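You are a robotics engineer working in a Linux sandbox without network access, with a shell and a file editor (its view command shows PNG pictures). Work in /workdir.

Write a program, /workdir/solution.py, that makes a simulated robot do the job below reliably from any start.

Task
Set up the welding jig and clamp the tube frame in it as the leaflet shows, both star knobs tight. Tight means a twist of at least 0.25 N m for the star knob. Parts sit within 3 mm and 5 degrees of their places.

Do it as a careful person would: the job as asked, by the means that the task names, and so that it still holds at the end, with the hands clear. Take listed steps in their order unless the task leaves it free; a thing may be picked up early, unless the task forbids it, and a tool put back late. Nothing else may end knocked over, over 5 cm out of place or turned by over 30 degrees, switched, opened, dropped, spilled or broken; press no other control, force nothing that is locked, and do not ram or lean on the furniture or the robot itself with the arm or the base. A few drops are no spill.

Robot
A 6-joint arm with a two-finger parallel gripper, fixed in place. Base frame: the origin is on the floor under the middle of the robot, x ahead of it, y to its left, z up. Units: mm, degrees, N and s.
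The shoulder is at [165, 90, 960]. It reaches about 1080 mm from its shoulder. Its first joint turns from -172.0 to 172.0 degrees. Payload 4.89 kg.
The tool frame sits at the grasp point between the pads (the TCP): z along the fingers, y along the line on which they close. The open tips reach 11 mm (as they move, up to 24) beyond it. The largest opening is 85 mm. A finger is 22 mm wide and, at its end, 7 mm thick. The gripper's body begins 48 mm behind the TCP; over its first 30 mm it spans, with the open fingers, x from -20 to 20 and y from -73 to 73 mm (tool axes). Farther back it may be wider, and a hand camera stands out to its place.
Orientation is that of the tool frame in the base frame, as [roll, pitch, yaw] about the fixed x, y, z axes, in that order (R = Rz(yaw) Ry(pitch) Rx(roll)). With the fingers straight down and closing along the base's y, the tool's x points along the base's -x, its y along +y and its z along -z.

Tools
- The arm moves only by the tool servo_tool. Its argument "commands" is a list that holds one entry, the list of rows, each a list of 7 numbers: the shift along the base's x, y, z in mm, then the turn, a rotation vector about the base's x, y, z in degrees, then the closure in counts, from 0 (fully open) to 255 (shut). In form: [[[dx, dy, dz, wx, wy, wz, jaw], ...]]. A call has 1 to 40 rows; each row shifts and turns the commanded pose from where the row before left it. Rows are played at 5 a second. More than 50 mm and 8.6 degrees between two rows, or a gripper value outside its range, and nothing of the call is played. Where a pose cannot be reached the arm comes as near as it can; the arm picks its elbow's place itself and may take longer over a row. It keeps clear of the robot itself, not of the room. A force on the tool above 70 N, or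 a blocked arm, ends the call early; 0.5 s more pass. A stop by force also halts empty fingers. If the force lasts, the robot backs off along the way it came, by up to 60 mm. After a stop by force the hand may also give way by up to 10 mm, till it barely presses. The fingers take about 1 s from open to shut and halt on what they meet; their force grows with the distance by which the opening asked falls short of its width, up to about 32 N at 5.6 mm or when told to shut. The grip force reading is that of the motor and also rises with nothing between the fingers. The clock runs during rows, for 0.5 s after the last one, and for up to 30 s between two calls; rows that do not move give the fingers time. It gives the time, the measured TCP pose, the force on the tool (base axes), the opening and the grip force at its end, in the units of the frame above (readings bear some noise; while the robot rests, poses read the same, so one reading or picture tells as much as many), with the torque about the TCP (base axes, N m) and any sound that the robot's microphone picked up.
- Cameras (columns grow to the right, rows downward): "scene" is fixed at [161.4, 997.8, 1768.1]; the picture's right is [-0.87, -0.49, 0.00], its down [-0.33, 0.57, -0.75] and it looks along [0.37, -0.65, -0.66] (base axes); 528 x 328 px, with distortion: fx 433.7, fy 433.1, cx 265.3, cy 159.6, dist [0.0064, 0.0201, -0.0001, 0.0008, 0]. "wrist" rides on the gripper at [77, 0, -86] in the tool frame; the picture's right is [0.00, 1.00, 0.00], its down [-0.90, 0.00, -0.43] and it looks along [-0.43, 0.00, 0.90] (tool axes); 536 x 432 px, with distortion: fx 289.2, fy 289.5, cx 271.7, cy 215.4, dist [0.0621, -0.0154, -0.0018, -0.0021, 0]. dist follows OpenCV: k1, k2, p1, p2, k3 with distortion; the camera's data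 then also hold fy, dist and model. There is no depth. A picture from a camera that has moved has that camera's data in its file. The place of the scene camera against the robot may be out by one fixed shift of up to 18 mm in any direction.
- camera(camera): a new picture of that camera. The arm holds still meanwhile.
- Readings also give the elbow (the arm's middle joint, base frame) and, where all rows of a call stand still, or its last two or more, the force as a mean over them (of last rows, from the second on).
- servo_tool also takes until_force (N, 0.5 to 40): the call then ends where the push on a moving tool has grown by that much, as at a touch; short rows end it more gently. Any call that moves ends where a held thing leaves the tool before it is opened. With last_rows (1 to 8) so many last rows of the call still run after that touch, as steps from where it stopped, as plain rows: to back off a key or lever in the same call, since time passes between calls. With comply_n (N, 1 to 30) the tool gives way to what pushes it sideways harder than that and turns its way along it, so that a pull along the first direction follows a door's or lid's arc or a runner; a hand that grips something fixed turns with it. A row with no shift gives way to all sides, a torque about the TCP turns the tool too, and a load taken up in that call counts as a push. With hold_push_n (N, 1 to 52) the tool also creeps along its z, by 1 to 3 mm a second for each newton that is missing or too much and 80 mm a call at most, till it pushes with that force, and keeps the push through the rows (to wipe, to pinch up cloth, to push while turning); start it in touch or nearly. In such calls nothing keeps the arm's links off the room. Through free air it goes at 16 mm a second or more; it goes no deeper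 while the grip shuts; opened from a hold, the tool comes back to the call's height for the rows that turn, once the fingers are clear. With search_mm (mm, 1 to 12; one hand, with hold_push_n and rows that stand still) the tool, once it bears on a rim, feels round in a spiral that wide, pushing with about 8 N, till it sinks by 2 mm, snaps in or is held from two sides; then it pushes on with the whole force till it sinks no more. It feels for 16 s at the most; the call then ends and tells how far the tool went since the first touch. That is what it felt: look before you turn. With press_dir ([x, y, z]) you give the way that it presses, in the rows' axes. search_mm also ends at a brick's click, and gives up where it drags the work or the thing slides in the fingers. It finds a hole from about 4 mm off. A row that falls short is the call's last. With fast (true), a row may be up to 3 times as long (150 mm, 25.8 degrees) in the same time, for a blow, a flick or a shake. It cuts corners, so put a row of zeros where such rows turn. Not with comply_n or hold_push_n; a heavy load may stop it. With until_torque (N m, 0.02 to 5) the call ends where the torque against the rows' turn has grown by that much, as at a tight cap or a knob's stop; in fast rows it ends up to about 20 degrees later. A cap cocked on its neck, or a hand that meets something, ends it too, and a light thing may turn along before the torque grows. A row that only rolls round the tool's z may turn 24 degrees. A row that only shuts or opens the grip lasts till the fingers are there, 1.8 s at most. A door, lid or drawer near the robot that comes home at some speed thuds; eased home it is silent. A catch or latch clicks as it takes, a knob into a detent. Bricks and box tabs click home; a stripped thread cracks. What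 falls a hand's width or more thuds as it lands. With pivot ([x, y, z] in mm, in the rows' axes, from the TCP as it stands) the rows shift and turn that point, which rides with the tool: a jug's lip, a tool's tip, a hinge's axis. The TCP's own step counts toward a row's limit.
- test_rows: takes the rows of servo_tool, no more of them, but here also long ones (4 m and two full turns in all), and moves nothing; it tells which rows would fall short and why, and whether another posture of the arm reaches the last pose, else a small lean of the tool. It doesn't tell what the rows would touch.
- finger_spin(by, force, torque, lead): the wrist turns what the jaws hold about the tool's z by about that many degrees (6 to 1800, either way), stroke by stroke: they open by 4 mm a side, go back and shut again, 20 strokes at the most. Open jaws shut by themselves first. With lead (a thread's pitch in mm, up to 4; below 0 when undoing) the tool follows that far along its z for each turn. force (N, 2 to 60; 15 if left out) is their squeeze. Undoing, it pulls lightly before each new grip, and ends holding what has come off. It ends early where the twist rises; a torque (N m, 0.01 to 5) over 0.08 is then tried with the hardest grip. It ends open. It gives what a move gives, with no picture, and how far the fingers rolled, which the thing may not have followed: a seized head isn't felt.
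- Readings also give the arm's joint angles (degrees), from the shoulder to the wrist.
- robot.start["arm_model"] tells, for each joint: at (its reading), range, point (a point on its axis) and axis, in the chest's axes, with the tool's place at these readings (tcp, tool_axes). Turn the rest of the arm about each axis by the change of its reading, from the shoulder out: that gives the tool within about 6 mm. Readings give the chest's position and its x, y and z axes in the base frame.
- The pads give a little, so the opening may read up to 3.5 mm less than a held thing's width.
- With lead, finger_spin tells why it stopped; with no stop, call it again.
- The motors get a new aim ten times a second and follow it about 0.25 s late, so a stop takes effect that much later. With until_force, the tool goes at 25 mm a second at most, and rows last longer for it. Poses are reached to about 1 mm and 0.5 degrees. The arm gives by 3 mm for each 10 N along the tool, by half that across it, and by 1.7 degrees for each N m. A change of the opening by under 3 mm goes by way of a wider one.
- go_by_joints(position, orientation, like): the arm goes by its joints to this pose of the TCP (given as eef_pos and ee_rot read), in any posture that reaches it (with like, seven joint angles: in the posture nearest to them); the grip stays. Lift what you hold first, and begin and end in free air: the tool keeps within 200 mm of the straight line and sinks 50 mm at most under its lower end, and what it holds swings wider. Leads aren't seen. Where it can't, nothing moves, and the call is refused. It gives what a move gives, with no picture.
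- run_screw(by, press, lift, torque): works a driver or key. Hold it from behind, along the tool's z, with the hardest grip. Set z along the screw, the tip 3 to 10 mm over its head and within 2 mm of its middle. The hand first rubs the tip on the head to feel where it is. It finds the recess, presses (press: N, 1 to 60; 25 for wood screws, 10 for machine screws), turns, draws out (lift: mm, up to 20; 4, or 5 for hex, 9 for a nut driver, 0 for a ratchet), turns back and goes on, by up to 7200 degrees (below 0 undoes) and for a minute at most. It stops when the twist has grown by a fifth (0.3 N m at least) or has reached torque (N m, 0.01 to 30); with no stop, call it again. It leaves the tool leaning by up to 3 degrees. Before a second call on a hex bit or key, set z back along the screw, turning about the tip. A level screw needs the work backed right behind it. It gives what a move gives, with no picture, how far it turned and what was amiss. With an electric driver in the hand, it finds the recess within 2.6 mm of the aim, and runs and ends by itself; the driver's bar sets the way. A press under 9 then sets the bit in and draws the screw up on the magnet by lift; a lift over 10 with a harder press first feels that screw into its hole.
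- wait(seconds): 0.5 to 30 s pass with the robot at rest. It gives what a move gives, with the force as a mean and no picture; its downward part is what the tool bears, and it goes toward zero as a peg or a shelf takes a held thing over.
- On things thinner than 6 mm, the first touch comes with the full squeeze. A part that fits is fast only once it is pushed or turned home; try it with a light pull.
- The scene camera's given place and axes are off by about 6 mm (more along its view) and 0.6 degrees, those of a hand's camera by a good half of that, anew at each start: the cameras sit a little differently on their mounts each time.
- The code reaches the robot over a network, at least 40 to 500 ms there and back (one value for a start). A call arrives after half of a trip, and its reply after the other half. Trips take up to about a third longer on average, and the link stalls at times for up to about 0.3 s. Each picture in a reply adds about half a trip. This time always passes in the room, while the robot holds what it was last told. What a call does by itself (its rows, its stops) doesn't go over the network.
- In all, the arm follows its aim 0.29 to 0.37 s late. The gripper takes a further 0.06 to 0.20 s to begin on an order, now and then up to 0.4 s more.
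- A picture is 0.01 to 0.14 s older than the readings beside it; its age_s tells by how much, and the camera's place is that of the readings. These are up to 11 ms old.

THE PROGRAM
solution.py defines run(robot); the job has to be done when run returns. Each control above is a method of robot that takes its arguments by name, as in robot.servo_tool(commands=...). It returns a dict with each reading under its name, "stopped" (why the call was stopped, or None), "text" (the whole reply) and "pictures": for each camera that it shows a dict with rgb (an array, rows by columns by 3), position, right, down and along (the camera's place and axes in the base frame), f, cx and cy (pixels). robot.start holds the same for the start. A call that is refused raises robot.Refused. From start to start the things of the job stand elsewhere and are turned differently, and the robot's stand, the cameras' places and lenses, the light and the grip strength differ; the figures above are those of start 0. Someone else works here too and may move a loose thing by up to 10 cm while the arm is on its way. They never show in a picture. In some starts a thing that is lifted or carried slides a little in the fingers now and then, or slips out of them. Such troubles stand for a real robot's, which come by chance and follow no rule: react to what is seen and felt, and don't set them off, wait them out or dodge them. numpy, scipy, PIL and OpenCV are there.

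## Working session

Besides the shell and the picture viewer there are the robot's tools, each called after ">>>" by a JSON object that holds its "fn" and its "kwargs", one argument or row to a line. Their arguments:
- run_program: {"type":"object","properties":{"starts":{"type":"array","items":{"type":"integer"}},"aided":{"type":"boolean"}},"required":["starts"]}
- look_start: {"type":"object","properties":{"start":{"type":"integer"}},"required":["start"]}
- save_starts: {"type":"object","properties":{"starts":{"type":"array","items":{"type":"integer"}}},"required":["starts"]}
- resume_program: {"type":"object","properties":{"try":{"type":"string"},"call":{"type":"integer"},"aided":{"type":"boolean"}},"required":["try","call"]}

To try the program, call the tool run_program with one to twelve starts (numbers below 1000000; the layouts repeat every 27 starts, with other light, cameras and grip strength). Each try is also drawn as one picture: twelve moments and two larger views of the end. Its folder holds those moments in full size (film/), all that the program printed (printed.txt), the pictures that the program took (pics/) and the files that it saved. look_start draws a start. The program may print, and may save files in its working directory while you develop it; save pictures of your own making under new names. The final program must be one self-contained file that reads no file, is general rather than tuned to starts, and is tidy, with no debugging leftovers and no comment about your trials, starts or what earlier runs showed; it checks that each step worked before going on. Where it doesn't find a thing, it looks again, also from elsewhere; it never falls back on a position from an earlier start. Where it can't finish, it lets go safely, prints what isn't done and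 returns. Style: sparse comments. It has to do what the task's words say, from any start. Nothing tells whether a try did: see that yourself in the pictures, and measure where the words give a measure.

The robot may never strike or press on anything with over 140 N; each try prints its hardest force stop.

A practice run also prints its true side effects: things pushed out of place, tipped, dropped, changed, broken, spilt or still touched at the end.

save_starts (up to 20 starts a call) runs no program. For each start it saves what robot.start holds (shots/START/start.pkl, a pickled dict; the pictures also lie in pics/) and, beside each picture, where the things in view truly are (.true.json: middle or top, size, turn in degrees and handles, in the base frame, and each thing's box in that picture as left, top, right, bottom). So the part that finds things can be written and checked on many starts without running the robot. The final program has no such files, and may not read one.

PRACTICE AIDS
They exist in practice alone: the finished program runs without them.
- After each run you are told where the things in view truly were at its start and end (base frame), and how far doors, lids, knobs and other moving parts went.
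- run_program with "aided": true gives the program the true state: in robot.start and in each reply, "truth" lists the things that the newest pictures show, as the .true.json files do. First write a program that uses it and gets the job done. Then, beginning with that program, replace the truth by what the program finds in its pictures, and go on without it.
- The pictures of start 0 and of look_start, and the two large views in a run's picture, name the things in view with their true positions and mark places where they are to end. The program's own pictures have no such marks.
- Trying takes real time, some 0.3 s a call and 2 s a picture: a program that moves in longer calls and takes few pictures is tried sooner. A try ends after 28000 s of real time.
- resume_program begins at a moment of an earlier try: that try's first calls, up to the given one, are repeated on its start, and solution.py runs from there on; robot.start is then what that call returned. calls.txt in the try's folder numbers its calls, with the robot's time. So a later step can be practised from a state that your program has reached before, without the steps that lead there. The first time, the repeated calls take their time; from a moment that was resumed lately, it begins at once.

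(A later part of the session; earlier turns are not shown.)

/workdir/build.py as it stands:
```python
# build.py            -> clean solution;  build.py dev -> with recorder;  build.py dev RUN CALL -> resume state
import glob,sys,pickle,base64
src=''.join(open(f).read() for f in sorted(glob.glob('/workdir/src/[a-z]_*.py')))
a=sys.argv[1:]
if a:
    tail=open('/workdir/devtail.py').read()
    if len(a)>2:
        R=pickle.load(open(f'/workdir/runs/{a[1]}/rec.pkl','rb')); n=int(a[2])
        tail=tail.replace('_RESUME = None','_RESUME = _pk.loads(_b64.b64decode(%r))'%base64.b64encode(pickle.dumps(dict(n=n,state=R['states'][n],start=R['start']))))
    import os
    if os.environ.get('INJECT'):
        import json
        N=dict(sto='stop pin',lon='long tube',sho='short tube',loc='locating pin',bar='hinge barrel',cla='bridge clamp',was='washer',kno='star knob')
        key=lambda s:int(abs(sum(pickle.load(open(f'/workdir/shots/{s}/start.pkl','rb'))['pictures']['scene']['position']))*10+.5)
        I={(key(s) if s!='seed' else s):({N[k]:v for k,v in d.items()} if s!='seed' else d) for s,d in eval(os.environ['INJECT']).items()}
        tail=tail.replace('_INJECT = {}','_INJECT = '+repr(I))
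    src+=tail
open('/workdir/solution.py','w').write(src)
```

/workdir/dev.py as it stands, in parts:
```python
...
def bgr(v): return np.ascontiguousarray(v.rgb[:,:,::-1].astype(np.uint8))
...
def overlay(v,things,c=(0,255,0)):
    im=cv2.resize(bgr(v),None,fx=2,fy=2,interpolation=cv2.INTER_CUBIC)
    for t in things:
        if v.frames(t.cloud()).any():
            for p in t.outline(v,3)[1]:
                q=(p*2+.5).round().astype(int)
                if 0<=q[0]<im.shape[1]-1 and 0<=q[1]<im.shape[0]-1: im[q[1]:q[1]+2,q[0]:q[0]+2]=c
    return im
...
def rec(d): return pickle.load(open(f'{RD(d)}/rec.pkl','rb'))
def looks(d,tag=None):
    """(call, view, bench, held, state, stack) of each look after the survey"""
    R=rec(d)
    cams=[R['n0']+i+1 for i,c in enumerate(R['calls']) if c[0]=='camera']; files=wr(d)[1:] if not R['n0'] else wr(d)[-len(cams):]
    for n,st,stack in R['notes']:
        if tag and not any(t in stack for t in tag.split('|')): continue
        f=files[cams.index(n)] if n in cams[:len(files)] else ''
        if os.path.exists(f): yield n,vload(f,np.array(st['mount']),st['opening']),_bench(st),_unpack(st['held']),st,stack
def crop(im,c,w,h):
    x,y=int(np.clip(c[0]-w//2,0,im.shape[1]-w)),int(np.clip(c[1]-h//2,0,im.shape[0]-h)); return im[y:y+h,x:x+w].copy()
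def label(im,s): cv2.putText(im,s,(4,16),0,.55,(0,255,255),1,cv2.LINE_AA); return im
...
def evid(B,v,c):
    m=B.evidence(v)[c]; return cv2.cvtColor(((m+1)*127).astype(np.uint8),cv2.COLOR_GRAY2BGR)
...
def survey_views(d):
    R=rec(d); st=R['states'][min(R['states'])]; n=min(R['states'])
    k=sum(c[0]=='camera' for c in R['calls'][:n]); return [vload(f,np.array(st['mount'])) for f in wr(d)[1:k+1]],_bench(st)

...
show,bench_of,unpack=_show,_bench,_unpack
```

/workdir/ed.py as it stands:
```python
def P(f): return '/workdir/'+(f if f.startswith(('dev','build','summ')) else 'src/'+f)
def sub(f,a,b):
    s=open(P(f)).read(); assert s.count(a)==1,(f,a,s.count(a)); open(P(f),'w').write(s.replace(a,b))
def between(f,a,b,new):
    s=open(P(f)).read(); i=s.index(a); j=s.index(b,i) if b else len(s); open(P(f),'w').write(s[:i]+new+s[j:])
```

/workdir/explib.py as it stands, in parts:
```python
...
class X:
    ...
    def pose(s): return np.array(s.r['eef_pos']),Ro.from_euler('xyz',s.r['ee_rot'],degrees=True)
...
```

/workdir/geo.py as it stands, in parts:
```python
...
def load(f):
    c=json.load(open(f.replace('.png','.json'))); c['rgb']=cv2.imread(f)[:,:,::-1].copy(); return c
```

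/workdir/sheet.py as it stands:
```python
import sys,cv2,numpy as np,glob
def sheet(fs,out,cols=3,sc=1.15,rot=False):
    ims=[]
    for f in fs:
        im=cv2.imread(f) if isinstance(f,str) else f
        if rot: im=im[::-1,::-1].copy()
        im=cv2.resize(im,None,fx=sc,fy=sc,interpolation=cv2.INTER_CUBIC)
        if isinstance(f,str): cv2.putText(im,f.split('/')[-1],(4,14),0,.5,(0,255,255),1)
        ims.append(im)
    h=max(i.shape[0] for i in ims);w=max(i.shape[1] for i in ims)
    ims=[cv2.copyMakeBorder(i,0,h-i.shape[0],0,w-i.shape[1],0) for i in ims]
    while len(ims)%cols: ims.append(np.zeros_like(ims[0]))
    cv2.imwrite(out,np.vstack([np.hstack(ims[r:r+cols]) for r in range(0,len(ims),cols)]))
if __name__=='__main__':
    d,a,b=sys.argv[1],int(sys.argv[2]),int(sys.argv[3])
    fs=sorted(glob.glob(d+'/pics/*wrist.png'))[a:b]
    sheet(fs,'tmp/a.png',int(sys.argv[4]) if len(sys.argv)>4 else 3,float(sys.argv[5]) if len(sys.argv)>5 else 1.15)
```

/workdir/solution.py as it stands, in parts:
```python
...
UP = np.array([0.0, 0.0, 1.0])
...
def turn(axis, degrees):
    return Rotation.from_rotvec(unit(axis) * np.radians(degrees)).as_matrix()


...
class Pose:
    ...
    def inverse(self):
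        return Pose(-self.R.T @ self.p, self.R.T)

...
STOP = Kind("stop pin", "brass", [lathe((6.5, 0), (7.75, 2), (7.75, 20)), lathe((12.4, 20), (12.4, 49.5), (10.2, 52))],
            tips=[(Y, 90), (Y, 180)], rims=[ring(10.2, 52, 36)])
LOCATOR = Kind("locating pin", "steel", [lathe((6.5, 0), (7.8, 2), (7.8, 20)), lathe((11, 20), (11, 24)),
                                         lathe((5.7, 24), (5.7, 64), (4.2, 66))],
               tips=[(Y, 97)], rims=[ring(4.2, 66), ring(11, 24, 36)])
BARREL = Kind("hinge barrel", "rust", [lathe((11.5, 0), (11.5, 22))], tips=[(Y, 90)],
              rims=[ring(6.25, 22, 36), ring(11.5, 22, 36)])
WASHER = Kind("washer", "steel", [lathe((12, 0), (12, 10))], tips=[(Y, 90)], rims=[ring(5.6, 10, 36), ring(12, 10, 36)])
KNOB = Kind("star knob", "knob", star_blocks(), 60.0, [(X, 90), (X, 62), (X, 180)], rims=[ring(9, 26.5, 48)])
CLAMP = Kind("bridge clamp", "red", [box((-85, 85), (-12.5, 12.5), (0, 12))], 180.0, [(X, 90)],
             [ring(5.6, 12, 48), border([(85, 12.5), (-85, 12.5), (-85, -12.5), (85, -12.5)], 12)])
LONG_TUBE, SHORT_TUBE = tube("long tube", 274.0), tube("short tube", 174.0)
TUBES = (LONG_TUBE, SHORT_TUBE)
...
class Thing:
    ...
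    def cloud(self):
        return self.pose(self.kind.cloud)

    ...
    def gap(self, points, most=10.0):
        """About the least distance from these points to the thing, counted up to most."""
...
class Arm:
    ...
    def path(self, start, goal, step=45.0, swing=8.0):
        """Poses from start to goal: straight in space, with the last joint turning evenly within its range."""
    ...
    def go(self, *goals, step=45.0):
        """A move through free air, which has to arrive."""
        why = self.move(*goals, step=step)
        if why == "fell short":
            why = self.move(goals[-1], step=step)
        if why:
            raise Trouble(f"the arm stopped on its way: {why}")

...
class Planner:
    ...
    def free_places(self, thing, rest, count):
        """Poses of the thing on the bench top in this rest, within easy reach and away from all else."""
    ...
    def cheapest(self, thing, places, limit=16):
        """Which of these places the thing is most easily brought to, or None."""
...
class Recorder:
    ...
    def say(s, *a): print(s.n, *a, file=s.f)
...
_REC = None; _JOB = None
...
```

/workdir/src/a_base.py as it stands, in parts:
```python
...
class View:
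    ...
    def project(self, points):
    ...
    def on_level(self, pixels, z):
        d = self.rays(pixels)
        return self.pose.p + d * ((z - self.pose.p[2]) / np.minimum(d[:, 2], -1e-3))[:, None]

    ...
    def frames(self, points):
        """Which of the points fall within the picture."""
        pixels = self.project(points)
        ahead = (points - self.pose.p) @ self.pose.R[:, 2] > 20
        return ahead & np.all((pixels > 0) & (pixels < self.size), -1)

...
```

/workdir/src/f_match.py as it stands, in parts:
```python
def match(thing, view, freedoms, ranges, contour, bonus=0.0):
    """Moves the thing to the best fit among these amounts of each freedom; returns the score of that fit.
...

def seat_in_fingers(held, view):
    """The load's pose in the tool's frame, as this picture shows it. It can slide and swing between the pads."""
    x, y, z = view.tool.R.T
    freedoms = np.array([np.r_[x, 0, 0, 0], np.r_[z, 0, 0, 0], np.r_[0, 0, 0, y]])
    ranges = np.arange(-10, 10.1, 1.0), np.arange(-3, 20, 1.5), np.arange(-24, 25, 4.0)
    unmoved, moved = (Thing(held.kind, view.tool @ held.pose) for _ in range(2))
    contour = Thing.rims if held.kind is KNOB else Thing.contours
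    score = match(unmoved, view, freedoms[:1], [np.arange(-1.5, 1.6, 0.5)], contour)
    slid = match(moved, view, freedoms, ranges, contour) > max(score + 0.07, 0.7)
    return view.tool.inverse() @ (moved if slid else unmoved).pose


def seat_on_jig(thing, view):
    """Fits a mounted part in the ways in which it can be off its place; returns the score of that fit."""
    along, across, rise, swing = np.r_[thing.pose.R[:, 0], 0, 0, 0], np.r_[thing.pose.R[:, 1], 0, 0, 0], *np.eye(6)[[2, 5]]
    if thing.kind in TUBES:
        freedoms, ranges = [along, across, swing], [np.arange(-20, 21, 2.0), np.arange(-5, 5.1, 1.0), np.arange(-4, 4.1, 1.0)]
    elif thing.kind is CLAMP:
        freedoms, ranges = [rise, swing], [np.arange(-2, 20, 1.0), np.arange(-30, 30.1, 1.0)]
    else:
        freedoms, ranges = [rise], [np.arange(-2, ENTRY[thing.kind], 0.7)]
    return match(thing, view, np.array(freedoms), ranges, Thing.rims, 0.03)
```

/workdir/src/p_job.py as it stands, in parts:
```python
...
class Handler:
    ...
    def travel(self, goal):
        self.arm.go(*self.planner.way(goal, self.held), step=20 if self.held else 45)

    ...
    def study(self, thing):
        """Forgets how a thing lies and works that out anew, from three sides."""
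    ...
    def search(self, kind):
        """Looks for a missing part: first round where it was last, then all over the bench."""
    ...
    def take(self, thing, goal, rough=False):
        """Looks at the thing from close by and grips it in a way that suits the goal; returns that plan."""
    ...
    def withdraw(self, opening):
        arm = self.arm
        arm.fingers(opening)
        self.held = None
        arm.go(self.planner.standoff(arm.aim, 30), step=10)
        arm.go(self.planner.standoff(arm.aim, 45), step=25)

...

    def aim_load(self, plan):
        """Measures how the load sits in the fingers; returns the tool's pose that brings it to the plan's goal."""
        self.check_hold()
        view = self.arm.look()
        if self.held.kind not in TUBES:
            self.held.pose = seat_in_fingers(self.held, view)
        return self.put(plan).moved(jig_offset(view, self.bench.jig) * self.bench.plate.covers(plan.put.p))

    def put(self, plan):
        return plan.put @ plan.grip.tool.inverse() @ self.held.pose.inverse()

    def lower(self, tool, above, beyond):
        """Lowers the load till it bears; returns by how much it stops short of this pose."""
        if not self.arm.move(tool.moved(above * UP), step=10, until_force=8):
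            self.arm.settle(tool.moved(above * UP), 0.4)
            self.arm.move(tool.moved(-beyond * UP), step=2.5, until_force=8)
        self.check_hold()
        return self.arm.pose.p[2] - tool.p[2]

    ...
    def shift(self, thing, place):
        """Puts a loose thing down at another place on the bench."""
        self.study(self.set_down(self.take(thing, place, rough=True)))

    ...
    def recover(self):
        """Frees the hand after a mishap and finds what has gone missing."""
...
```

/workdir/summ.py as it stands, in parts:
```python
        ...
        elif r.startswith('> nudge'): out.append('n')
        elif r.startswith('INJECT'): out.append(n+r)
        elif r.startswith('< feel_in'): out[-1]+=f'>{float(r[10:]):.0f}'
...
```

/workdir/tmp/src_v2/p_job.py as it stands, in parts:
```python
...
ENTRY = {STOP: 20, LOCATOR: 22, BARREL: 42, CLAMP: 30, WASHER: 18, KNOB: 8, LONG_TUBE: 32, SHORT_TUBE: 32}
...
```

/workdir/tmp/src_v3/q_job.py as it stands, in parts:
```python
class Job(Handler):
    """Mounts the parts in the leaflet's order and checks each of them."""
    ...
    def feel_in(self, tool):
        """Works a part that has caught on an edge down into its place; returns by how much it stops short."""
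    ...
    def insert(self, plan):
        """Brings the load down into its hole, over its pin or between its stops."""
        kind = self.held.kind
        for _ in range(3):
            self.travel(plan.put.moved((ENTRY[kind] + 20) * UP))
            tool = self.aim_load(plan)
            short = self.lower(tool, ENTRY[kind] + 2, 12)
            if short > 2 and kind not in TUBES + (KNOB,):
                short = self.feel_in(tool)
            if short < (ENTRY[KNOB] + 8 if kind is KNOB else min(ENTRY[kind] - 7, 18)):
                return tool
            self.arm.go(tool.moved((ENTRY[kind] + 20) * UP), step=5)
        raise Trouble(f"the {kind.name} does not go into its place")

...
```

View /workdir/tmp/a.png

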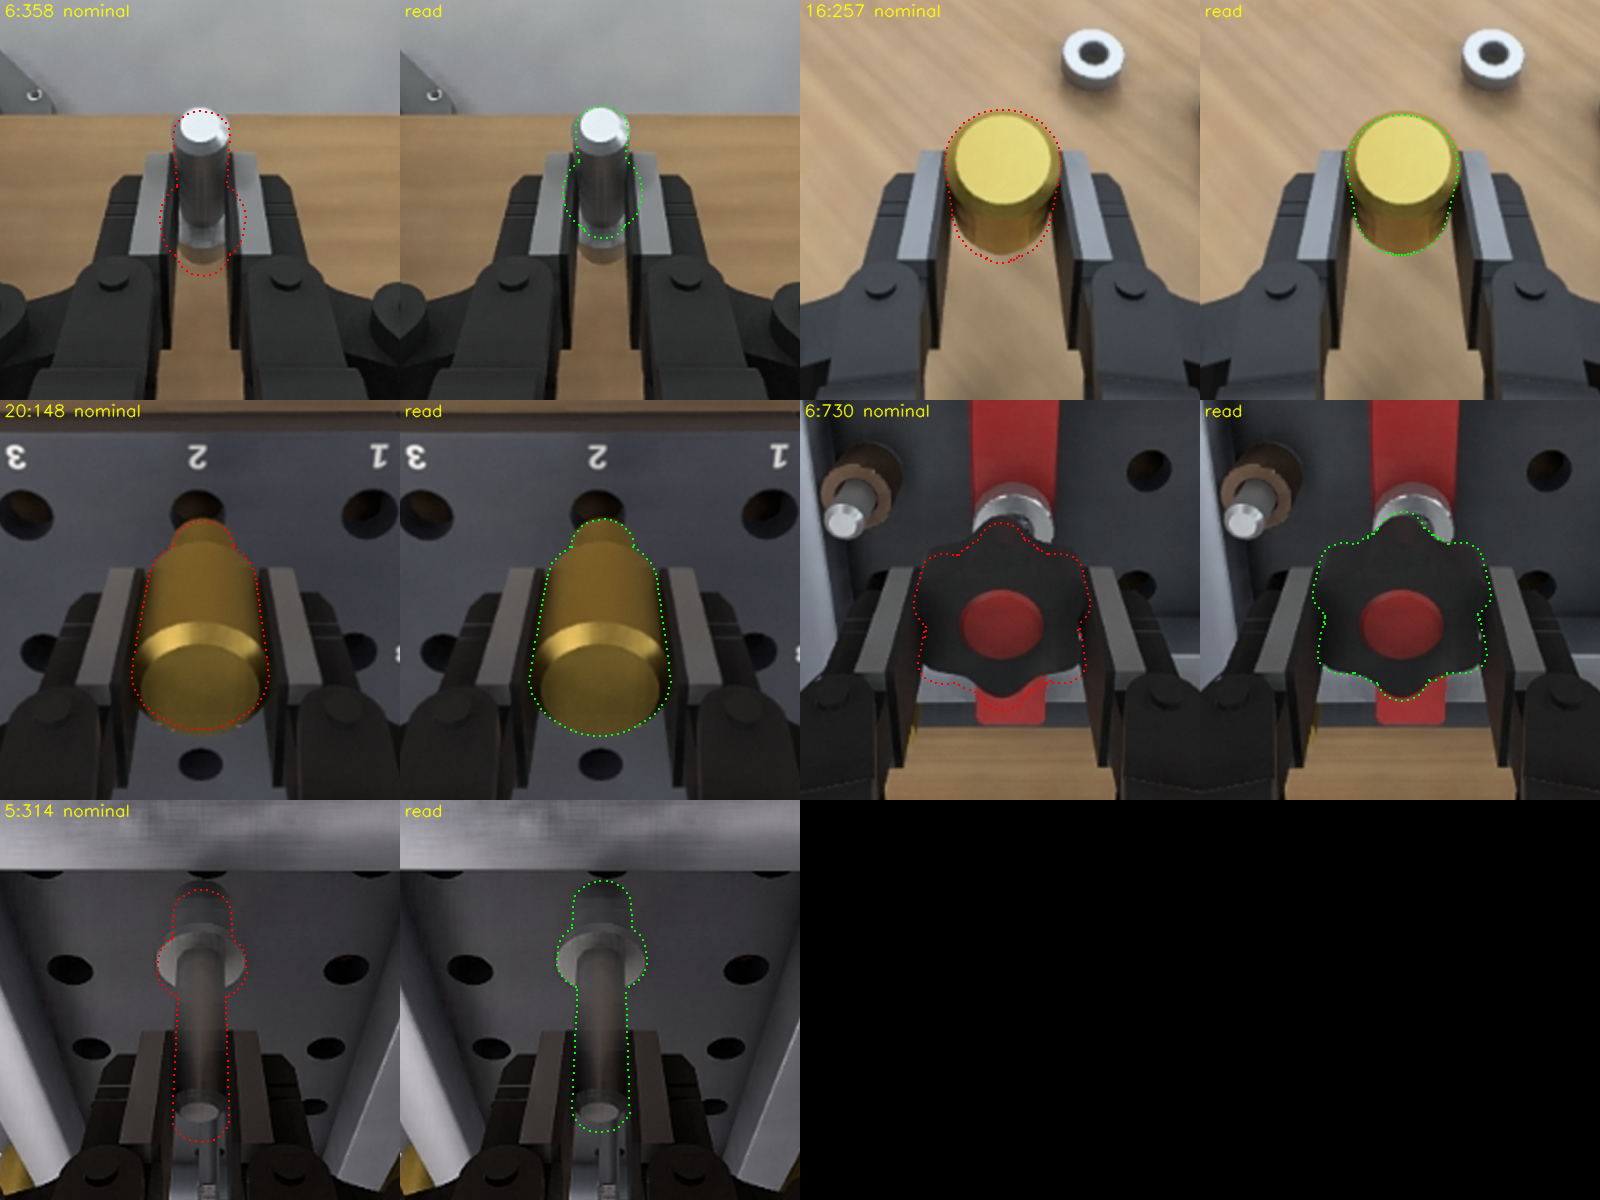

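```bash
cd /workdir && python - <<'E'
from ed import *
between('f_match.py','def seat_in_fingers','def seat_on_jig','''def seat_in_fingers(held, view, slides):
    """The load's pose in the tool's frame, as this picture shows it. With slides, it may have moved between the pads."""
    x, y, z = view.tool.R.T
    freedoms = np.array([np.r_[x, 0, 0, 0], np.r_[z, 0, 0, 0], np.r_[0, 0, 0, y]])
    ranges = np.arange(-10, 10.1, 1.0), np.arange(-3, 20, 1.5), np.arange(-24, 25, 4.0)
    unmoved, moved = (Thing(held.kind, view.tool @ held.pose) for _ in range(2))
    contour = Thing.rims if held.kind is KNOB else Thing.contours
    score = match(unmoved, view, freedoms[:1], [np.arange(-1.5, 1.6, 0.5)], contour)
    slid = slides and match(moved, view, freedoms, ranges, contour) > max(score + 0.07, 0.7)
    return view.tool.inverse() @ (moved if slid else unmoved).pose


''')
sub('p_job.py','''    def aim_load(self, plan):''','''    def aim_load(self, plan, slides=True):''')
sub('p_job.py','''seat_in_fingers(self.held, view)''','''seat_in_fingers(self.held, view, slides)''')
between('q_job.py','''        kind = self.held.kind
        for _ in range(3):''','''            self.arm.go(tool.moved((ENTRY''','''        kind, gripped = self.held.kind, self.held.pose
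        bored = kind not in TUBES + (KNOB,)
        entered = ENTRY[KNOB] + 8 if kind is KNOB else min(ENTRY[kind] - 7, 18)
        for attempt in range(4):
            self.held.pose = gripped
            self.travel(plan.put.moved((ENTRY[kind] + 20) * UP))
            tool = self.aim_load(plan, slides=attempt != 1)
            short = self.lower(tool, ENTRY[kind] + 2, 12)
            if short > 2 and bored:
                short = self.feel_in(tool)
            if short < (4 if bored and attempt < 2 else entered):
                return tool
''')
E
cat > exptail.py <<'E'

_SETUP = {}
def _lay(job, what):
    N = dict(sto=STOP, lon=LONG_TUBE, sho=SHORT_TUBE, loc=LOCATOR, bar=BARREL, cla=CLAMP, was=WASHER, kno=KNOB)
    kind, how = N[what[:3]], what[3:]; P, B = job.planner, job.bench
    thing = min((t for t in B.loose if t.kind is kind and t.upright), key=lambda t: np.linalg.norm(t.centre - job.arm.base))
    if how == 'w':
        for side, x in itertools.product((1, -1), (-40, 0, -70)):
            place = B.jig @ Pose(np.array([x, side * (175 + 25 + 14.5), 6.0]), turn(UP, 0))
            if kind.long: place = B.jig @ Pose(np.array([-125 - 15.0, 0, 3.0]), turn(UP, 90))
            if min(Thing(kind, place.moved(-38 * UP)).gap(o.cloud(), 30) for o in B.loose + [B.rack] if o is not thing) > 5 and P.plan(thing, place, True):
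                plan = job.take(thing, place, True); job.travel(plan.put.moved(30 * UP)); job.arm.go(plan.put, step=5); job.withdraw(plan.open_to_leave)
                t = Thing(kind, place); B.loose.append(t); return job.study(t)
        return _REC.say('SETUP FAILED', what)
    rests = {'+': [turn(X, 58)], '-': [turn(X, -58)], '1': kind.rests[1:2], '2': kind.rests[2:3], '3': [kind.rests[1], kind.rests[-1]]}[how]
    for rest in rests:
        place = P.cheapest(thing, P.free_places(thing, rest, 2), 18)
        if not place: return _REC.say('SETUP FAILED', what)
        job.shift(thing, place)
        thing = min((t for t in B.loose if t.kind is kind), key=lambda t: np.linalg.norm(t.centre - place.p))
_do = Job.do
def _do_after_setup(self):
    global _JOB
    _JOB = self
    key = int(abs(sum(_REC.r.start['pictures']['scene']['position'])) * 10 + .5)
    for what in _SETUP.get(key, '').split():
        _REC.say('INJECT', what)
        try: _lay(self, what)
        except Trouble as e:
            _REC.say('SETUP FAILED', what, e)
            try: self.recover()
            except Trouble: pass
    _REC.say('INJECT done')
    return _do(self)
Job.do = _do_after_setup
E
python - <<'E'
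import sys; sys.path.insert(0,'/workdir')
from ed import *
sub('build.py','''    src+=tail''','''    if os.environ.get('SETUP'):
        key=lambda s:int(abs(sum(pickle.load(open(f'/workdir/shots/{s}/start.pkl','rb'))['pictures']['scene']['position']))*10+.5)
        tail+=open('/workdir/exptail.py').read().replace('_SETUP = {}','_SETUP = '+repr({key(s):v for s,v in eval(os.environ['SETUP']).items()}))
    src+=tail''')
sub('summ.py',"elif r.startswith('INJECT')","elif r.startswith(('INJECT','SETUP'))")
E
SETUP='{28:"sho+ kno3 claw",29:"lon- cla+ was1 sto3",30:"sho- bar1 kno2",37:"lon+ kno1 show"}' python build.py dev && python -c "import ast;ast.parse(open('/workdir/solution.py').read())" && df -h /workdir | tail -1
```

```text
/dev/vda        252G  2.6G   79G   4% /
```

>>> {"fn": "run_program", "kwargs": {
  "starts": [28,29,30,37]
}}

```text
start 28: the program ran to its end; ended at 1666 s after 687 calls; force stops 0; side effects: none; picture: runs/015_start28/film.png
truly, at the start (base frame, mm): stop pin middle [389.0, -389.0, 766.0], turned -140.0 degrees; stop pin middle [835.0, -446.0, 766.0], turned -25.0 degrees; stop pin middle [711.0, -591.0, 766.0], turned 150.0 degrees; stop pin middle [544.0, -552.0, 766.0], turned -51.0 degrees; stop pin middle [855.0, -396.0, 766.0], turned 31.0 degrees; stop pin middle [393.0, -285.0, 766.0], turned -71.0 degrees; long frame tube middle [554.0, 24.0, 752.0], turned -3.0 degrees; short frame tube middle [484.0, 176.0, 752.0], turned 179.0 degrees; locating pin middle [707.0, -295.0, 773.0], turned -134.0 degrees; hinge barrel middle [390.0, -336.0, 751.0], turned 118.0 degrees; bridge clamp middle [769.0, -667.0, 746.0], turned -175.0 degrees; thick washer middle [367.0, -485.0, 745.0], turned -32.0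 degrees; long frame tube middle [612.0, 89.0, 752.0], turned -6.0 degrees; short frame tube middle [532.0, 335.0, 752.0], turned -131.0 degrees; locating pin middle [585.0, -672.0, 773.0], turned 105.0 degrees; hinge barrel middle [755.0, -99.0, 751.0], turned 22.0 degrees
truly, at the end (base frame, mm): stop pin middle [600.0, -50.0, 776.0], turned -94.0 degrees; stop pin middle [450.0, -300.0, 776.0], turned -41.0 degrees; stop pin middle [450.0, -100.0, 776.0], turned 166.0 degrees; stop pin middle [650.0, -300.0, 776.0], turned -35.0 degrees; stop pin middle [650.0, -100.0, 776.0], turned 46.0 degrees; stop pin middle [500.0, -350.0, 776.0], turned -86.0 degrees; long frame tube middle [475.0, -200.0, 784.0], turned 90.0 degrees; short frame tube middle [550.0, -75.0, 784.0], turned 0.0 degrees; locating pin middle [550.0, -100.0, 783.0], turned 168.0 degrees; hinge barrel middle [550.0, -299.0, 786.0], turned 57.0 degrees; bridge clamp middle [549.0, -250.0, 803.0], turned -90.0 degrees; thick washer middle [550.0, -150.0, 814.0], turned -47.0 degrees; long frame tube middle [625.0, -200.0, 784.0], turned -90.0 degrees; short frame tube middle [552.0, -325.0, 784.0], turned -180.0 degrees; locating pin middle [550.0, -300.0, 783.0], turned 74.0 degrees; hinge barrel middle [551.0, -100.0, 786.0], turned -54.0 degrees
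The frame is clamped in the jig and both knobs are tight.
calls 687 cpu 231

start 29: the program ran to its end; ended at 1919 s after 696 calls; force stops 0; side effects: none; picture: runs/015_start29/film.png
truly, at the start (base frame, mm): stop pin middle [585.0, 101.0, 766.0], turned -41.0 degrees; stop pin middle [566.0, -253.0, 766.0], turned 37.0 degrees; stop pin middle [694.0, -432.0, 766.0], turned 149.0 degrees; stop pin middle [1002.0, -265.0, 766.0], turned -162.0 degrees; stop pin middle [875.0, -206.0, 766.0], turned 176.0 degrees; stop pin middle [585.0, -164.0, 766.0], turned 175.0 degrees; long frame tube middle [776.0, 237.0, 752.0], turned 3.0 degrees; short frame tube middle [662.0, 497.0, 752.0], turned 172.0 degrees; locating pin middle [605.0, -458.0, 773.0], turned 102.0 degrees; hinge barrel middle [906.0, -118.0, 751.0], turned 88.0 degrees; bridge clamp middle [759.0, -256.0, 746.0], turned 38.0 degrees; thick washer middle [915.0, -271.0, 745.0], turned 11.0 degrees; long frame tube middle [762.0, 318.0, 752.0], turned -3.0 degrees; short frame tube middle [705.0, 403.0, 752.0], turned 25.0 degrees; locating pin middle [796.0, -364.0, 773.0], turned -88.0 degrees; hinge barrel middle [754.0, -385.0, 751.0], turned 20.0 degrees
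truly, at the end (base frame, mm): stop pin middle [650.0, -100.0, 776.0], turned -91.0 degrees; stop pin middle [800.0, 150.0, 776.0], turned 68.0 degrees; stop pin middle [700.0, -150.0, 776.0], turned -167.0 degrees; stop pin middle [650.0, 100.0, 776.0], turned -146.0 degrees; stop pin middle [850.0, 100.0, 776.0], turned -140.0 degrees; stop pin middle [850.0, -100.0, 776.0], turned -169.0 degrees; long frame tube middle [675.0, 0.0, 784.0], turned 90.0 degrees; short frame tube middle [750.0, -126.0, 784.0], turned 180.0 degrees; locating pin middle [750.0, -100.0, 783.0], turned 56.0 degrees; hinge barrel middle [751.0, 100.0, 786.0], turned 13.0 degrees; bridge clamp middle [749.0, 50.0, 803.0], turned 90.0 degrees; thick washer middle [751.0, -50.0, 814.0], turned 25.0 degrees; long frame tube middle [826.0, 0.0, 784.0], turned -90.0 degrees; short frame tube middle [750.0, 125.0, 784.0], turned 0.0 degrees; locating pin middle [750.0, 100.0, 783.0], turned 32.0 degrees; hinge barrel middle [750.0, -100.0, 786.0], turned -26.0 degrees
The frame is clamped in the jig and both knobs are tight.
calls 696 cpu 381

start 30: the program ran to its end; ended at 1552 s after 627 calls; force stops 0; side effects: none; picture: runs/015_start30/film.png
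truly, at the start (base frame, mm): stop pin middle [578.0, -461.0, 766.0], turned -143.0 degrees; stop pin middle [580.0, -262.0, 766.0], turned 141.0 degrees; stop pin middle [623.0, -621.0, 766.0], turned 117.0 degrees; stop pin middle [673.0, -358.0, 766.0], turned -11.0 degrees; stop pin middle [559.0, -318.0, 766.0], turned 156.0 degrees; stop pin middle [573.0, -638.0, 766.0], turned 138.0 degrees; long frame tube middle [798.0, 99.0, 752.0], turned 0.0 degrees; short frame tube middle [783.0, 229.0, 752.0], turned 175.0 degrees; locating pin middle [893.0, -594.0, 773.0], turned -86.0 degrees; hinge barrel middle [969.0, -416.0, 751.0], turned 42.0 degrees; bridge clamp middle [721.0, -447.0, 746.0], turned 2.0 degrees; thick washer middle [903.0, -417.0, 745.0], turned -68.0 degrees; long frame tube middle [759.0, 153.0, 752.0], turned 3.0 degrees; short frame tube middle [688.0, 307.0, 752.0], turned 172.0 degrees; locating pin middle [763.0, -581.0, 773.0], turned -127.0 degrees; hinge barrel middle [891.0, -294.0, 751.0], turned -93.0 degrees
truly, at the end (base frame, mm): stop pin middle [800.0, 0.0, 776.0], turned -158.0 degrees; stop pin middle [850.0, -50.0, 776.0], turned 170.0 degrees; stop pin middle [700.0, -300.0, 776.0], turned 146.0 degrees; stop pin middle [650.0, -250.0, 776.0], turned 4.0 degrees; stop pin middle [850.0, -250.0, 776.0], turned 171.0 degrees; stop pin middle [650.0, -50.0, 776.0], turned -177.0 degrees; long frame tube middle [826.0, -150.0, 784.0], turned -90.0 degrees; short frame tube middle [750.0, -25.0, 784.0], turned 0.0 degrees; locating pin middle [750.0, -250.0, 783.0], turned -145.0 degrees; hinge barrel middle [751.0, -250.0, 786.0], turned -33.0 degrees; bridge clamp middle [750.0, -199.0, 803.0], turned 90.0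 degrees; thick washer middle [751.0, -200.0, 814.0], turned -38.0 degrees; long frame tube middle [675.0, -150.0, 784.0], turned 90.0 degrees; short frame tube middle [749.0, -276.0, 784.0], turned 180.0 degrees; locating pin middle [750.0, -50.0, 783.0], turned -171.0 degrees; hinge barrel middle [749.0, -51.0, 786.0], turned 177.0 degrees
The frame is clamped in the jig and both knobs are tight.
calls 627 cpu 362

start 37: the program ran to its end; ended at 1910 s after 708 calls; force stops 0; side effects: none; picture: runs/015_start37/film.png
truly, at the start (base frame, mm): stop pin middle [563.0, -376.0, 766.0], turned -86.0 degrees; stop pin middle [960.0, -413.0, 766.0], turned -42.0 degrees; stop pin middle [670.0, -534.0, 766.0], turned -85.0 degrees; stop pin middle [910.0, -583.0, 766.0], turned 120.0 degrees; stop pin middle [587.0, -55.0, 766.0], turned 8.0 degrees; stop pin middle [569.0, -184.0, 766.0], turned 113.0 degrees; long frame tube middle [736.0, 178.0, 752.0], turned -174.0 degrees; short frame tube middle [974.0, 453.0, 752.0], turned -3.0 degrees; locating pin middle [689.0, -248.0, 773.0], turned -36.0 degrees; hinge barrel middle [926.0, -226.0, 751.0], turned -12.0 degrees; bridge clamp middle [729.0, -393.0, 746.0], turned -5.0 degrees; thick washer middle [745.0, -568.0, 745.0], turned 11.0 degrees; long frame tube middle [727.0, 238.0, 752.0], turned 1.0 degrees; short frame tube middle [749.0, 343.0, 752.0], turned 173.0 degrees; locating pin middle [625.0, -552.0, 773.0], turned 86.0 degrees; hinge barrel middle [941.0, -307.0, 751.0], turned 57.0 degrees
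truly, at the end (base frame, mm): stop pin middle [800.0, 100.0, 776.0], turned -36.0 degrees; stop pin middle [650.0, 50.0, 776.0], turned -12.0 degrees; stop pin middle [700.0, -200.0, 776.0], turned -85.0 degrees; stop pin middle [650.0, -150.0, 776.0], turned 150.0 degrees; stop pin middle [850.0, 50.0, 776.0], turned 27.0 degrees; stop pin middle [850.0, -150.0, 776.0], turned 128.0 degrees; long frame tube middle [675.0, -49.0, 784.0], turned -90.0 degrees; short frame tube middle [750.0, -175.0, 784.0], turned -180.0 degrees; locating pin middle [750.0, 50.0, 783.0], turned 84.0 degrees; hinge barrel middle [750.0, 50.0, 786.0], turned 108.0 degrees; bridge clamp middle [749.0, -100.0, 803.0], turned 90.0 degrees; thick washer middle [751.0, 0.0, 814.0], turned 41.0 degrees; long frame tube middle [825.0, -50.0, 784.0], turned -90.0 degrees; short frame tube middle [752.0, 76.0, 784.0], turned 0.0 degrees; locating pin middle [750.0, -150.0, 783.0], turned 56.0 degrees; hinge barrel middle [751.0, -150.0, 786.0], turned -24.0 degrees
The frame is clamped in the jig and both knobs are tight.
calls 708 cpu 354
```

```bash
cd /workdir; python summ.py 015 | cut -c1-2200; grep -h '^[0-9]* > grip' runs/015_start28/log.txt | grep -v 't0,0' | cut -c1-160 | head -20
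```

```text
015_start28 found 20 42INJECT sho+ 42shift short tube 68+short tube@[649,226,752]q0.99 68INJECT kno3 68shift star knob 81low3 90+star knob@[633,312,758]ax[-0.83,0.56,0]q0.97 90shift star knob 101low26 101!something is in way where star knob was to stand 101SETUP FAILED kno3 something is in the way where the star knob was to stand 106low-20 115+star knob@[633,325,753]ax[0,-0,-1]q1.00 115INJECT claw 115SETUP FAILED claw 115INJECT done 148sto-2 166sto18>-2 208sto18>-2 227sto-2 247+long tube@[526,116,752]q0.99 247!fingers missed long tube n n n n n 423loc-2 606shift star knob 620low-3 629+star knob@[599,306,756]ax[-0.67,0.58,0.47]q0.95 629shift star knob 652+star knob@[598,320,753]q0.98 END[] 

015_start29 found 20 38INJECT lon- 38shift long tube 61+long tube@[834,483,752]ax[-0.86,0,0]q0.64 61INJECT cla+ 61shift bridge clamp 81+bridge clamp@[753,-261,746]q0.98 81!fingers missed bridge clamp 81SETUP FAILED cla+ the fingers missed the bridge clamp 81INJECT was1 81SETUP FAILED was1 81INJECT sto3 81shift stop pin 93low-5 102+stop pin@[679,241,752]ax[0.87,0,0]q0.62 102shift stop pin 128+stop pin@[681,240,766]ax[0,0,-1]q1.00 128INJECT done 177sto18>-2 217sto-2 222shift stop pin 246+stop pin@[662,239,752]ax[-0.49,-0.87,0]q0.97 246shift stop pin 271+stop pin@[681,240,766]q1.00 285sto18>-2 n 321shift long tube 341+long tube@[804,330,752]q0.97 n n n 539bri14>-0 559bri14>-0 n 610shift star knob 632+star knob@[721,279,753]q0.96 648shift star knob 667+star knob@[721,279,753]q0.97 END[] 

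015_start30 found 19 40INJECT sho- 40shift short tube 66+short tube@[650,267,752]ax[-1,-0.04,0]q1.00 66INJECT bar1 66SETUP FAILED bar1 66INJECT kno2 66shift star knob 88+star knob@[738,330,755]ax[0.67,0.52,0.53]~q0.77 88INJECT done 88shift star knob 110+star knob@[761,329,753]q0.96 142sto-2 149+stop pin@[578,-652,752]ax[0.39,-0.92,0]q0.67 163+stop pin@[572,-639,766]q0.71 196sto-2 n n n 324shift short tube 348+short tube@[756,177,752]q0.93 n 406loc-2 425loc-2 496bri14>0 518bri15>0 END[] 

015_start37 found 20 40INJECT lon+ 40shift long tube 64+long tube@[834,426,752]ax[-0.88,-0.47,0]q1.00 64INJECT kno1 64shift star knob 90+star knob@[700,456,758]ax[-1,-0.07,0]q0.95 90INJECT show 90SETUP FAILED show 90INJECT done 107sto18>-2 129sto18>-2 153sto-2 195sto21>-1 218sto-2 n 255shift long tube 277+long tube@[657,268,752]q0.99 n n n 354shift short tube 368low2 377+short tube@[781,229,752]q0.98 n 435loc-2 487!row 8: held thing 491+hinge barrel@[947,-299,751]q1.00 497+hinge barrel@[947,-299,751]q1.00 535bri14>0 553bri14>0 614shift star knob 636+star knob@[721,230,753]q1.00 654shift star knob 675+star knob@[721,230,753]q0.97 END[] 

46 > grip short tube@[484.0, 176.8, 752.8]q0.99 plan(c15.2 t16,42 w25 o39,30)
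70 > grip star knob@[399.2, 317.7, 753.3]q0.99 plan(c6.7 t60,30 w37 o51,45)
92 > grip star knob@[633.9, 312.1, 758.3]ax[-0.83, 0.55, 0.0]q0.97 plan(c15.2 t60,30 w37 o51,45)
523 > grip bridge clamp@[769.3, -667.2, 746.3]q0.97 plan(c5.7 t23,23 w25 o39,33)
608 > grip star knob@[632.2, 325.2, 753.3]ax[0.0, -0.0, -1.0]q1.00 plan(c10.6 t30,60 w37 o51,45)
631 > grip star knob@[600.0, 305.9, 756.2]ax[-0.66, 0.59, 0.47]q0.95 plan(c4.7 t32,30 w37 o51,45)
```

```bash
cd /workdir && awk '$1>=92 && $1<=110' runs/015_start28/log.txt | cut -c1-210 | head -50; rm -f tmp/a.png; timeout 300 python - <<'E'
from dev import *
ims=[]
for n,v,B,held,st,stack in looks('015_start28','aim_load'):
    if 90<n<110 or n>600 and n<650:
        p=seat_in_fingers(held,v,True)
        a,b=Thing(held.kind,v.tool@held.pose),Thing(held.kind,v.tool@p); c=2*v.project(a.centre)
        ims+=[label(crop(overlay(v,[a],(0,0,255)),c,400,400),f'{n} nominal'),label(crop(overlay(v,[b]),c,400,400),'read')]
V,B=survey_views('015_start30'); p=np.array([573,-638,766.])
for v in V[-10:]:
    if v.frames(p[None]).any(): ims+=[cv2.resize(crop(x,v.project(p),160,160),(400,400)) for x in (bgr(v),evid(B,v,'brass'))]
sheet(ims,'tmp/a.png',4,.9)
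E
```

```text
92 cam
92 < observe []
92 > grip star knob@[633.9, 312.1, 758.3]ax[-0.83, 0.55, 0.0]q0.97 plan(c15.2 t60,30 w37 o51,45)
93 servo n3 d[0.8, -0.1, 0.5] j101  -> t212 [700.0, 268.8, 804.5] [179.5, -59.7, 147.0] F[0.8, -0.1, 0.2] M[0.0, -0.03, 0.02] o51.3 
94 servo n15 d[-54.2, 35.4, -37.7] j101 until_force=6 -> t216 [646.7, 303.7, 766.5] [179.5, -59.8, 147.0] F[-0.3, -0.1, 0.4] M[-0.01, 0.01, -0.03] o51.3 
95 servo n2 d[-0.8, 0.1, 0.0] j101  -> t217 [645.8, 303.8, 766.8] [-179.2, -60.0, 145.8] F[0.7, 0.4, 0.1] M[0.02, -0.01, 0.02] o51.3 
96 servo n2 d[0.1, 0.0, -0.3] j101  -> t218 [646.0, 304.7, 766.5] [179.9, -60.2, 146.6] F[-0.1, 1.1, -0.4] M[0.01, -0.03, -0.01] o51.3 
97 servo n2 d[-0.1, -0.9, 0.0] j101  -> t219 [645.9, 303.6, 766.6] [179.9, -60.2, 146.6] F[0.2, -0.6, -0.1] M[0.01, -0.02, -0.02] o51.3 
98 servo n2 d[0.0, 0.0, 0.0] j253  -> t221 [646.0, 303.6, 766.7] [180.0, -60.2, 146.6] F[0.2, 0.3, 0.5] M[0.01, -0.04, 0.01] o40.4 
98 < grip True
98 < take plan(c15.2 t60,30 w37 o51,45)
98 > set_down plan(c15.2 t60,30 w37 o51,45)
99 servo n25 d[46.4, -143.3, 30.9] j253  -> t227 [692.9, 159.2, 796.8] [-179.8, 30.3, -179.8] F[0.4, 0.3, -0.5] M[0.02, 0.03, -0.01] o40.4 
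99 > aim_load plan(c15.2 t60,30 w37 o51,45)
100 cam
100 < seat_in_fingers [-13.5, -0.0, 27.9]
100 < jig_offset [0.0, 0.0, 0.0]
100 < aim_load [669.6, 160.8, 770.8]
100 > lower [669.6, 160.8, 770.8] 6 20
101 servo n4 d[-22.8, 0.5, -20.3] j253 until_force=8 -> t231 [670.3, 158.9, 796.4] [180.0, 56.9, -179.9] F[0.1, -0.2, 0.3] M[0.0, -0.01, 0.05] o40.4 stopped in row 4: the arm was blocked (forearm on something o
101 < lower 25.57
101 ! set_down something is in the way where the star knob was to stand
101 ! shift something is in the way where the star knob was to stand
101 SETUP FAILED kno3 something is in the way where the star knob was to stand
101 > recover
102 servo n10 d[0.0, 0.0, 99.8] j253  -> t233 [670.4, 159.2, 896.7] [180.0, 56.9, -179.9] F[-0.3, 1.0, -0.9] M[0.02, -0.03, -0.01] o40.4 
102 > set_down plan(c6.0 t57,44 w40 o40,45)
103 servo n20 d[-22.4, 139.2, -81.5] j253  -> t239 [648.1, 298.5, 814.7] [145.2, -28.8, 168.4] F[0.2, 0.3, 0.0] M[-0.01, 0.01, 0.01] o40.4 
103 > aim_load plan(c6.0 t57,44 w40 o40,45)
104 cam
104 < seat_in_fingers [-21.6, 0.0, 42.5]
104 < jig_offset [0.0, 0.0, 0.0]
104 < aim_load [641.5, 292.6, 799.5]
104 > lower [641.5, 292.6, 799.5] 6 20
105 servo n2 d[-6.3, -6.3, -9.2] j253 until_force=8 -> t241 [641.8, 291.9, 805.8] [146.2, -25.3, 166.0] F[-0.7, -0.6, 1.0] M[0.01, -0.01, 0.0] o40.4 
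106 servo n11 d[-0.1, 0.2, -26.2] j253 until_force=8 -> t244 [642.4, 291.6, 779.5] [146.8, -25.3, 165.8] F[0.4, 0.9, -0.2] M[0.02, 0.0, 0.02] o40.4 
106 < lower -20.12
107 servo n2 d[0.0, 0.0, 0.0] j118  -> t245 [642.3, 291.6, 779.5] [146.8, -25.3, 165.8] F[0.3, 0.1, 0.0] M[0.01, 0.0, 0.01] o46.0 
108 servo n3 d[6.3, -18.6, 22.6] j118  -> t247 [647.9, 272.9, 802.2] [146.8, -25.3, 165.8] F[0.1, -0.6, 0.8] M[0.0, 0.01, 0.03] o46.0 
109 servo n2 d[9.5, -27.9, 34.0] j118  -> t248 [658.2, 245.6, 834.9] [146.8, -25.3, 165.8] F[0.2, -0.1, -0.2] M[-0.02, -0.03, -0.01] o46.0 
109 < set_down star knob@[640.3, 320.8, 758.3]ax[-0.87, 0.5, -0.0]
109 > study star knob@[640.3, 320.8, 758.3]ax[-0.87, 0.5, -0.0]
110 servo n17 d[-20.7, 40.7, 55.9] j1  -> t252 [636.4, 285.9, 891.7] [179.7, 16.4, -95.4] F[-0.8, 0.2, 0.3] M[0.0, -0.05, 0.05] o85.0 
```

View /workdir/tmp/a.png

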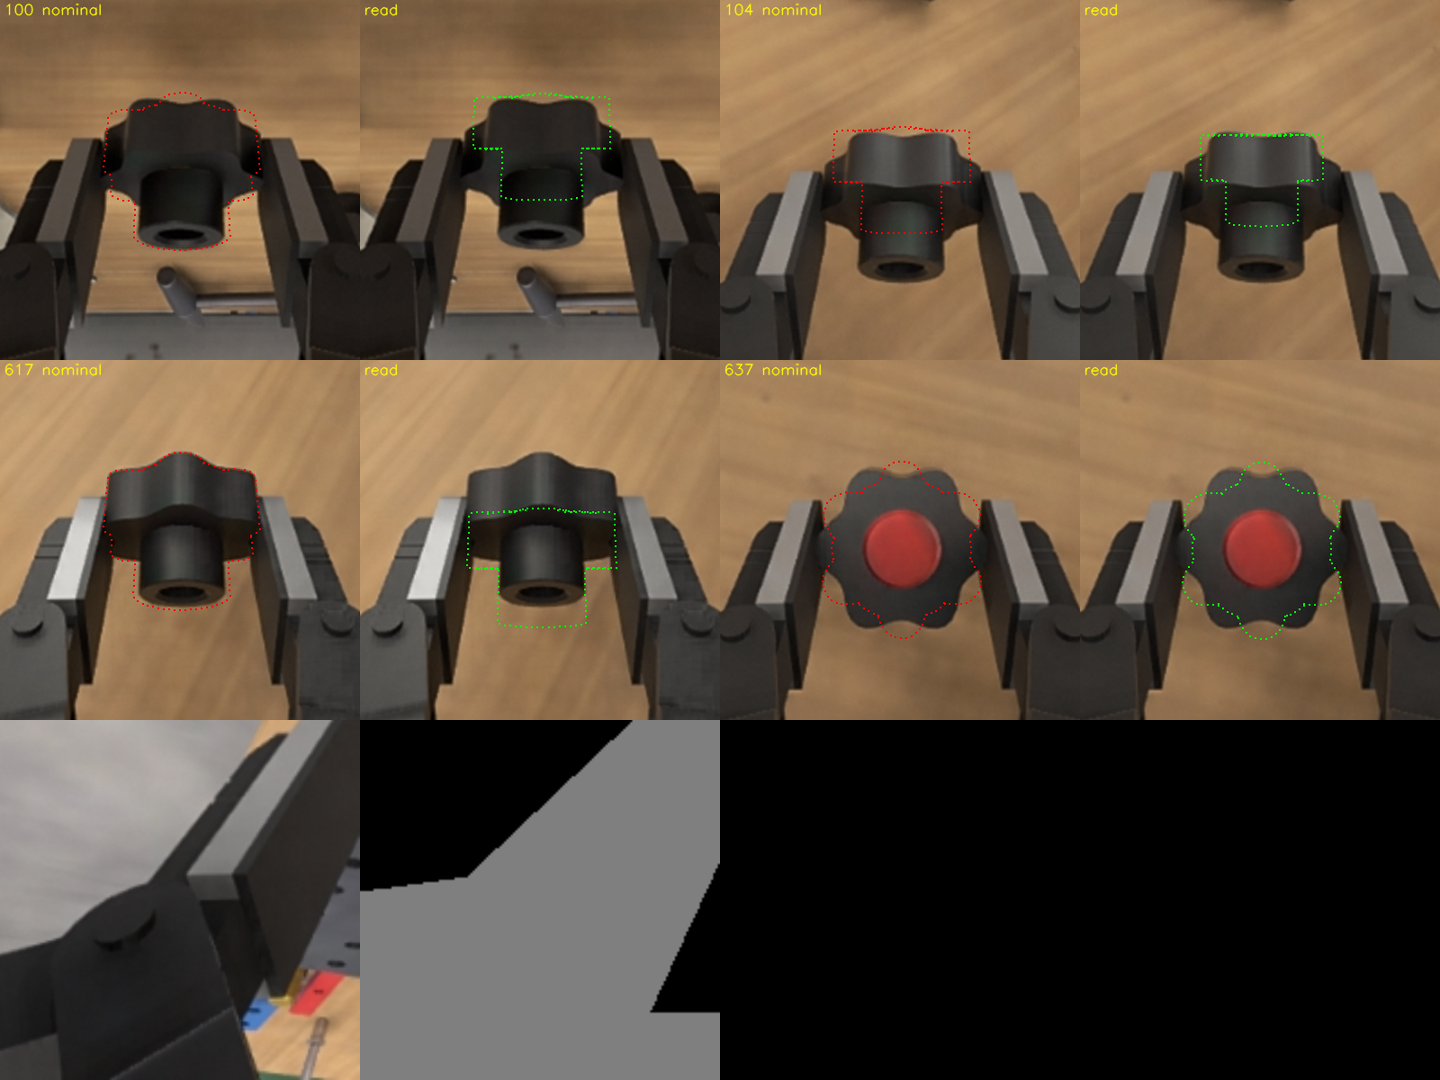

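```bash
cd /workdir && python - <<'E'
from dev import *
R=rec('015_start28'); c=R['calls'][100]; print(c[2]['text'][:1500]); print(R['calls'][98][2]['text'][:900])
print(R['start']['arm_model']); print(R['start']['chest position'])
d='015_start30'; V,B=survey_views(d); print(len(V),[B.jig.inverse()(v.on_level([v.centre],740)[0]).round()[:2].tolist() for v in V])
print([B.jig.inverse()(v.pose.p).round().tolist() for v in V[-10:]])
import collections
C=collections.Counter()
for f in glob.glob('runs/01[2-5]*/log.txt'):
    for l in open(f):
        m=re.search(r'the arm was blocked.*',l)
        if m: print(f,l[:8],m[0][:120])
E
```

```text
time: 230.6
eef_pos: [670.3, 158.9, 796.4]
ee_rot: [180.0, 56.9, -179.9]
force: [0.1, -0.2, 0.3]
moment: [0.0, -0.01, 0.05]
opening: 40.4
grip_force: 30.5
joint angles: [3.4, 49.7, 0.0, 124.8, 231.4, 92.8, 1.8]
elbow: [384.5, 22.5, 1238.2]
joints allow a turn about the tool's z of: [170.0, -170.0]
the forearm leant on something, up to 78 N
chest position: [0.0, -0.1, 960.0]
chest axes: [[1.0, 0.0, 0.0], [0.0, 1.0, 0.0], [0.0, 0.0, 1.0]]
hardest press of base, trunk or arm so far: 77 N
stops so far: 1
stopped in row 4: the arm was blocked (forearm on something outside); the commanded pose is now the measured one
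time: 226.8
eef_pos: [692.9, 159.2, 796.8]
ee_rot: [-179.8, 30.3, -179.8]
force: [0.4, 0.3, -0.5]
moment: [0.02, 0.03, -0.01]
opening: 40.4
grip_force: 31.0
joint angles: [2.9, 36.2, 0.0, 116.3, 182.8, 91.6, 2.3]
elbow: [310.3, 20.3, 1303.5]
joints allow a turn about the tool's z of: [170.0, -170.0]
chest position: [0.0, -0.1, 960.0]
chest axes: [[1.0, 0.0, 0.0], [0.0, 1.0, 0.0], [0.0, 0.0, 1.0]]
{'at': [-83.64, 12.1, 0.0, 87.11, 99.21, 90.0, -83.63], 'range': [[-170.0, 170.0], [-95.0, 112.0], [0.0, 0.0], [2.0, 164.0], [-66.0, 273.0], [-170.0, 170.0], [-175.0, 175.0]], 'point': [[60.0, 0.0, 0.0], [197.1, 15.3, 0.0], [197.1, 15.3, 0.0], [76.8, -87.8, 415.6], [119.7, -472.3, 352.8], [245.9, -458.2, 352.8], [257.0, -557.6, 252.8]], 'axis': [[0.0, 0.0, 1.0], [0.9938, 0.1108, 0.0], [0.0, 0.0, 0.0], [0.9938, 0.1108, 0.0], [-0.9938, -0.1108, 0.0], [-0.1108, 0.9938, 0.0], [-0.0001, -0.0001, -1.0]], 'slides': [False, False, False, False, False, False, False], 'tcp': [257.0, -557.6, 110.8], 'tool_axes': [[-1.0, 0.0002, 0.0001], [0.0002, 1.0, -0.0001], [-0.0001, -0.0001, -1.0]]}
[0.0, -0.1, 960.0]
30 [[72.0, 154.0], [77.0, -3.0], [2.0, -128.0], [-8.0, -241.0], [-29.0, -18.0], [87.0, 205.0], [31.0, 160.0], [252.0, -78.0], [431.0, 1.0], [229.0, -8.0], [204.0, 266.0], [211.0, 515.0], [-19.0, 497.0], [-17.0, 246.0], [-57.0, -9.0], [-31.0, -261.0], [-30.0, -510.0], [228.0, -534.0], [209.0, -278.0], [-37.0, 448.0], [-49.0, 449.0], [-150.0, 418.0], [-101.0, 496.0], [-69.0, 357.0], [-53.0, 433.0], [3.0, 562.0], [-20.0, 473.0], [-2.0, 538.0], [21.0, 429.0], [36.0, 490.0]]
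[[-108.0, 510.0, 161.0], [-31.0, 361.0, 96.0], [-131.0, 257.0, 236.0], [-200.0, 559.0, 235.0], [-151.0, 411.0, 281.0], [-226.0, 458.0, 56.0], [-42.0, 461.0, 132.0], [-26.0, 353.0, 177.0], [-81.0, 587.0, 176.0], [-41.0, 472.0, 211.0]]
runs/015_start28/log.txt 101 serv the arm was blocked (forearm on something outside); the commanded pose is now the measured one
```

```bash
cd /workdir && rm -f tmp/a.png; ls runs/015_start28/ runs/015_start28/film | head -30; python - <<'E'
from dev import *
ims=[cv2.imread('shots/28/pics/000_scene.png')]
for n,v,B,held,st,stack in looks('015_start28'):
    if n in(100,104): ims.append(cv2.resize(bgr(v),(407,328)))
cv2.imwrite('tmp/a.png',cv2.resize(np.hstack([cv2.resize(i,(int(i.shape[1]*328/i.shape[0]),328)) for i in ims]),None,fx=1.4,fy=1.4))
print(show(B.loose),show(B.rack),show(B.leaflet))
E
```

```text
runs/015_start28/:
calls.txt
film
film.png
log.txt
pics
printed.txt
rec.pkl
solution.py

runs/015_start28/film:
00_0s.png
01_44s.png
02_116s.png
03_197s.png
04_277s.png
05_389s.png
06_542s.png
07_756s.png
08_980s.png
09_1209s.png
10_1452s.png
11_1666s.png
[] rack@[445.6, -518.9, 751.3] leaflet@[923.4, -122.1, 871.0]
```

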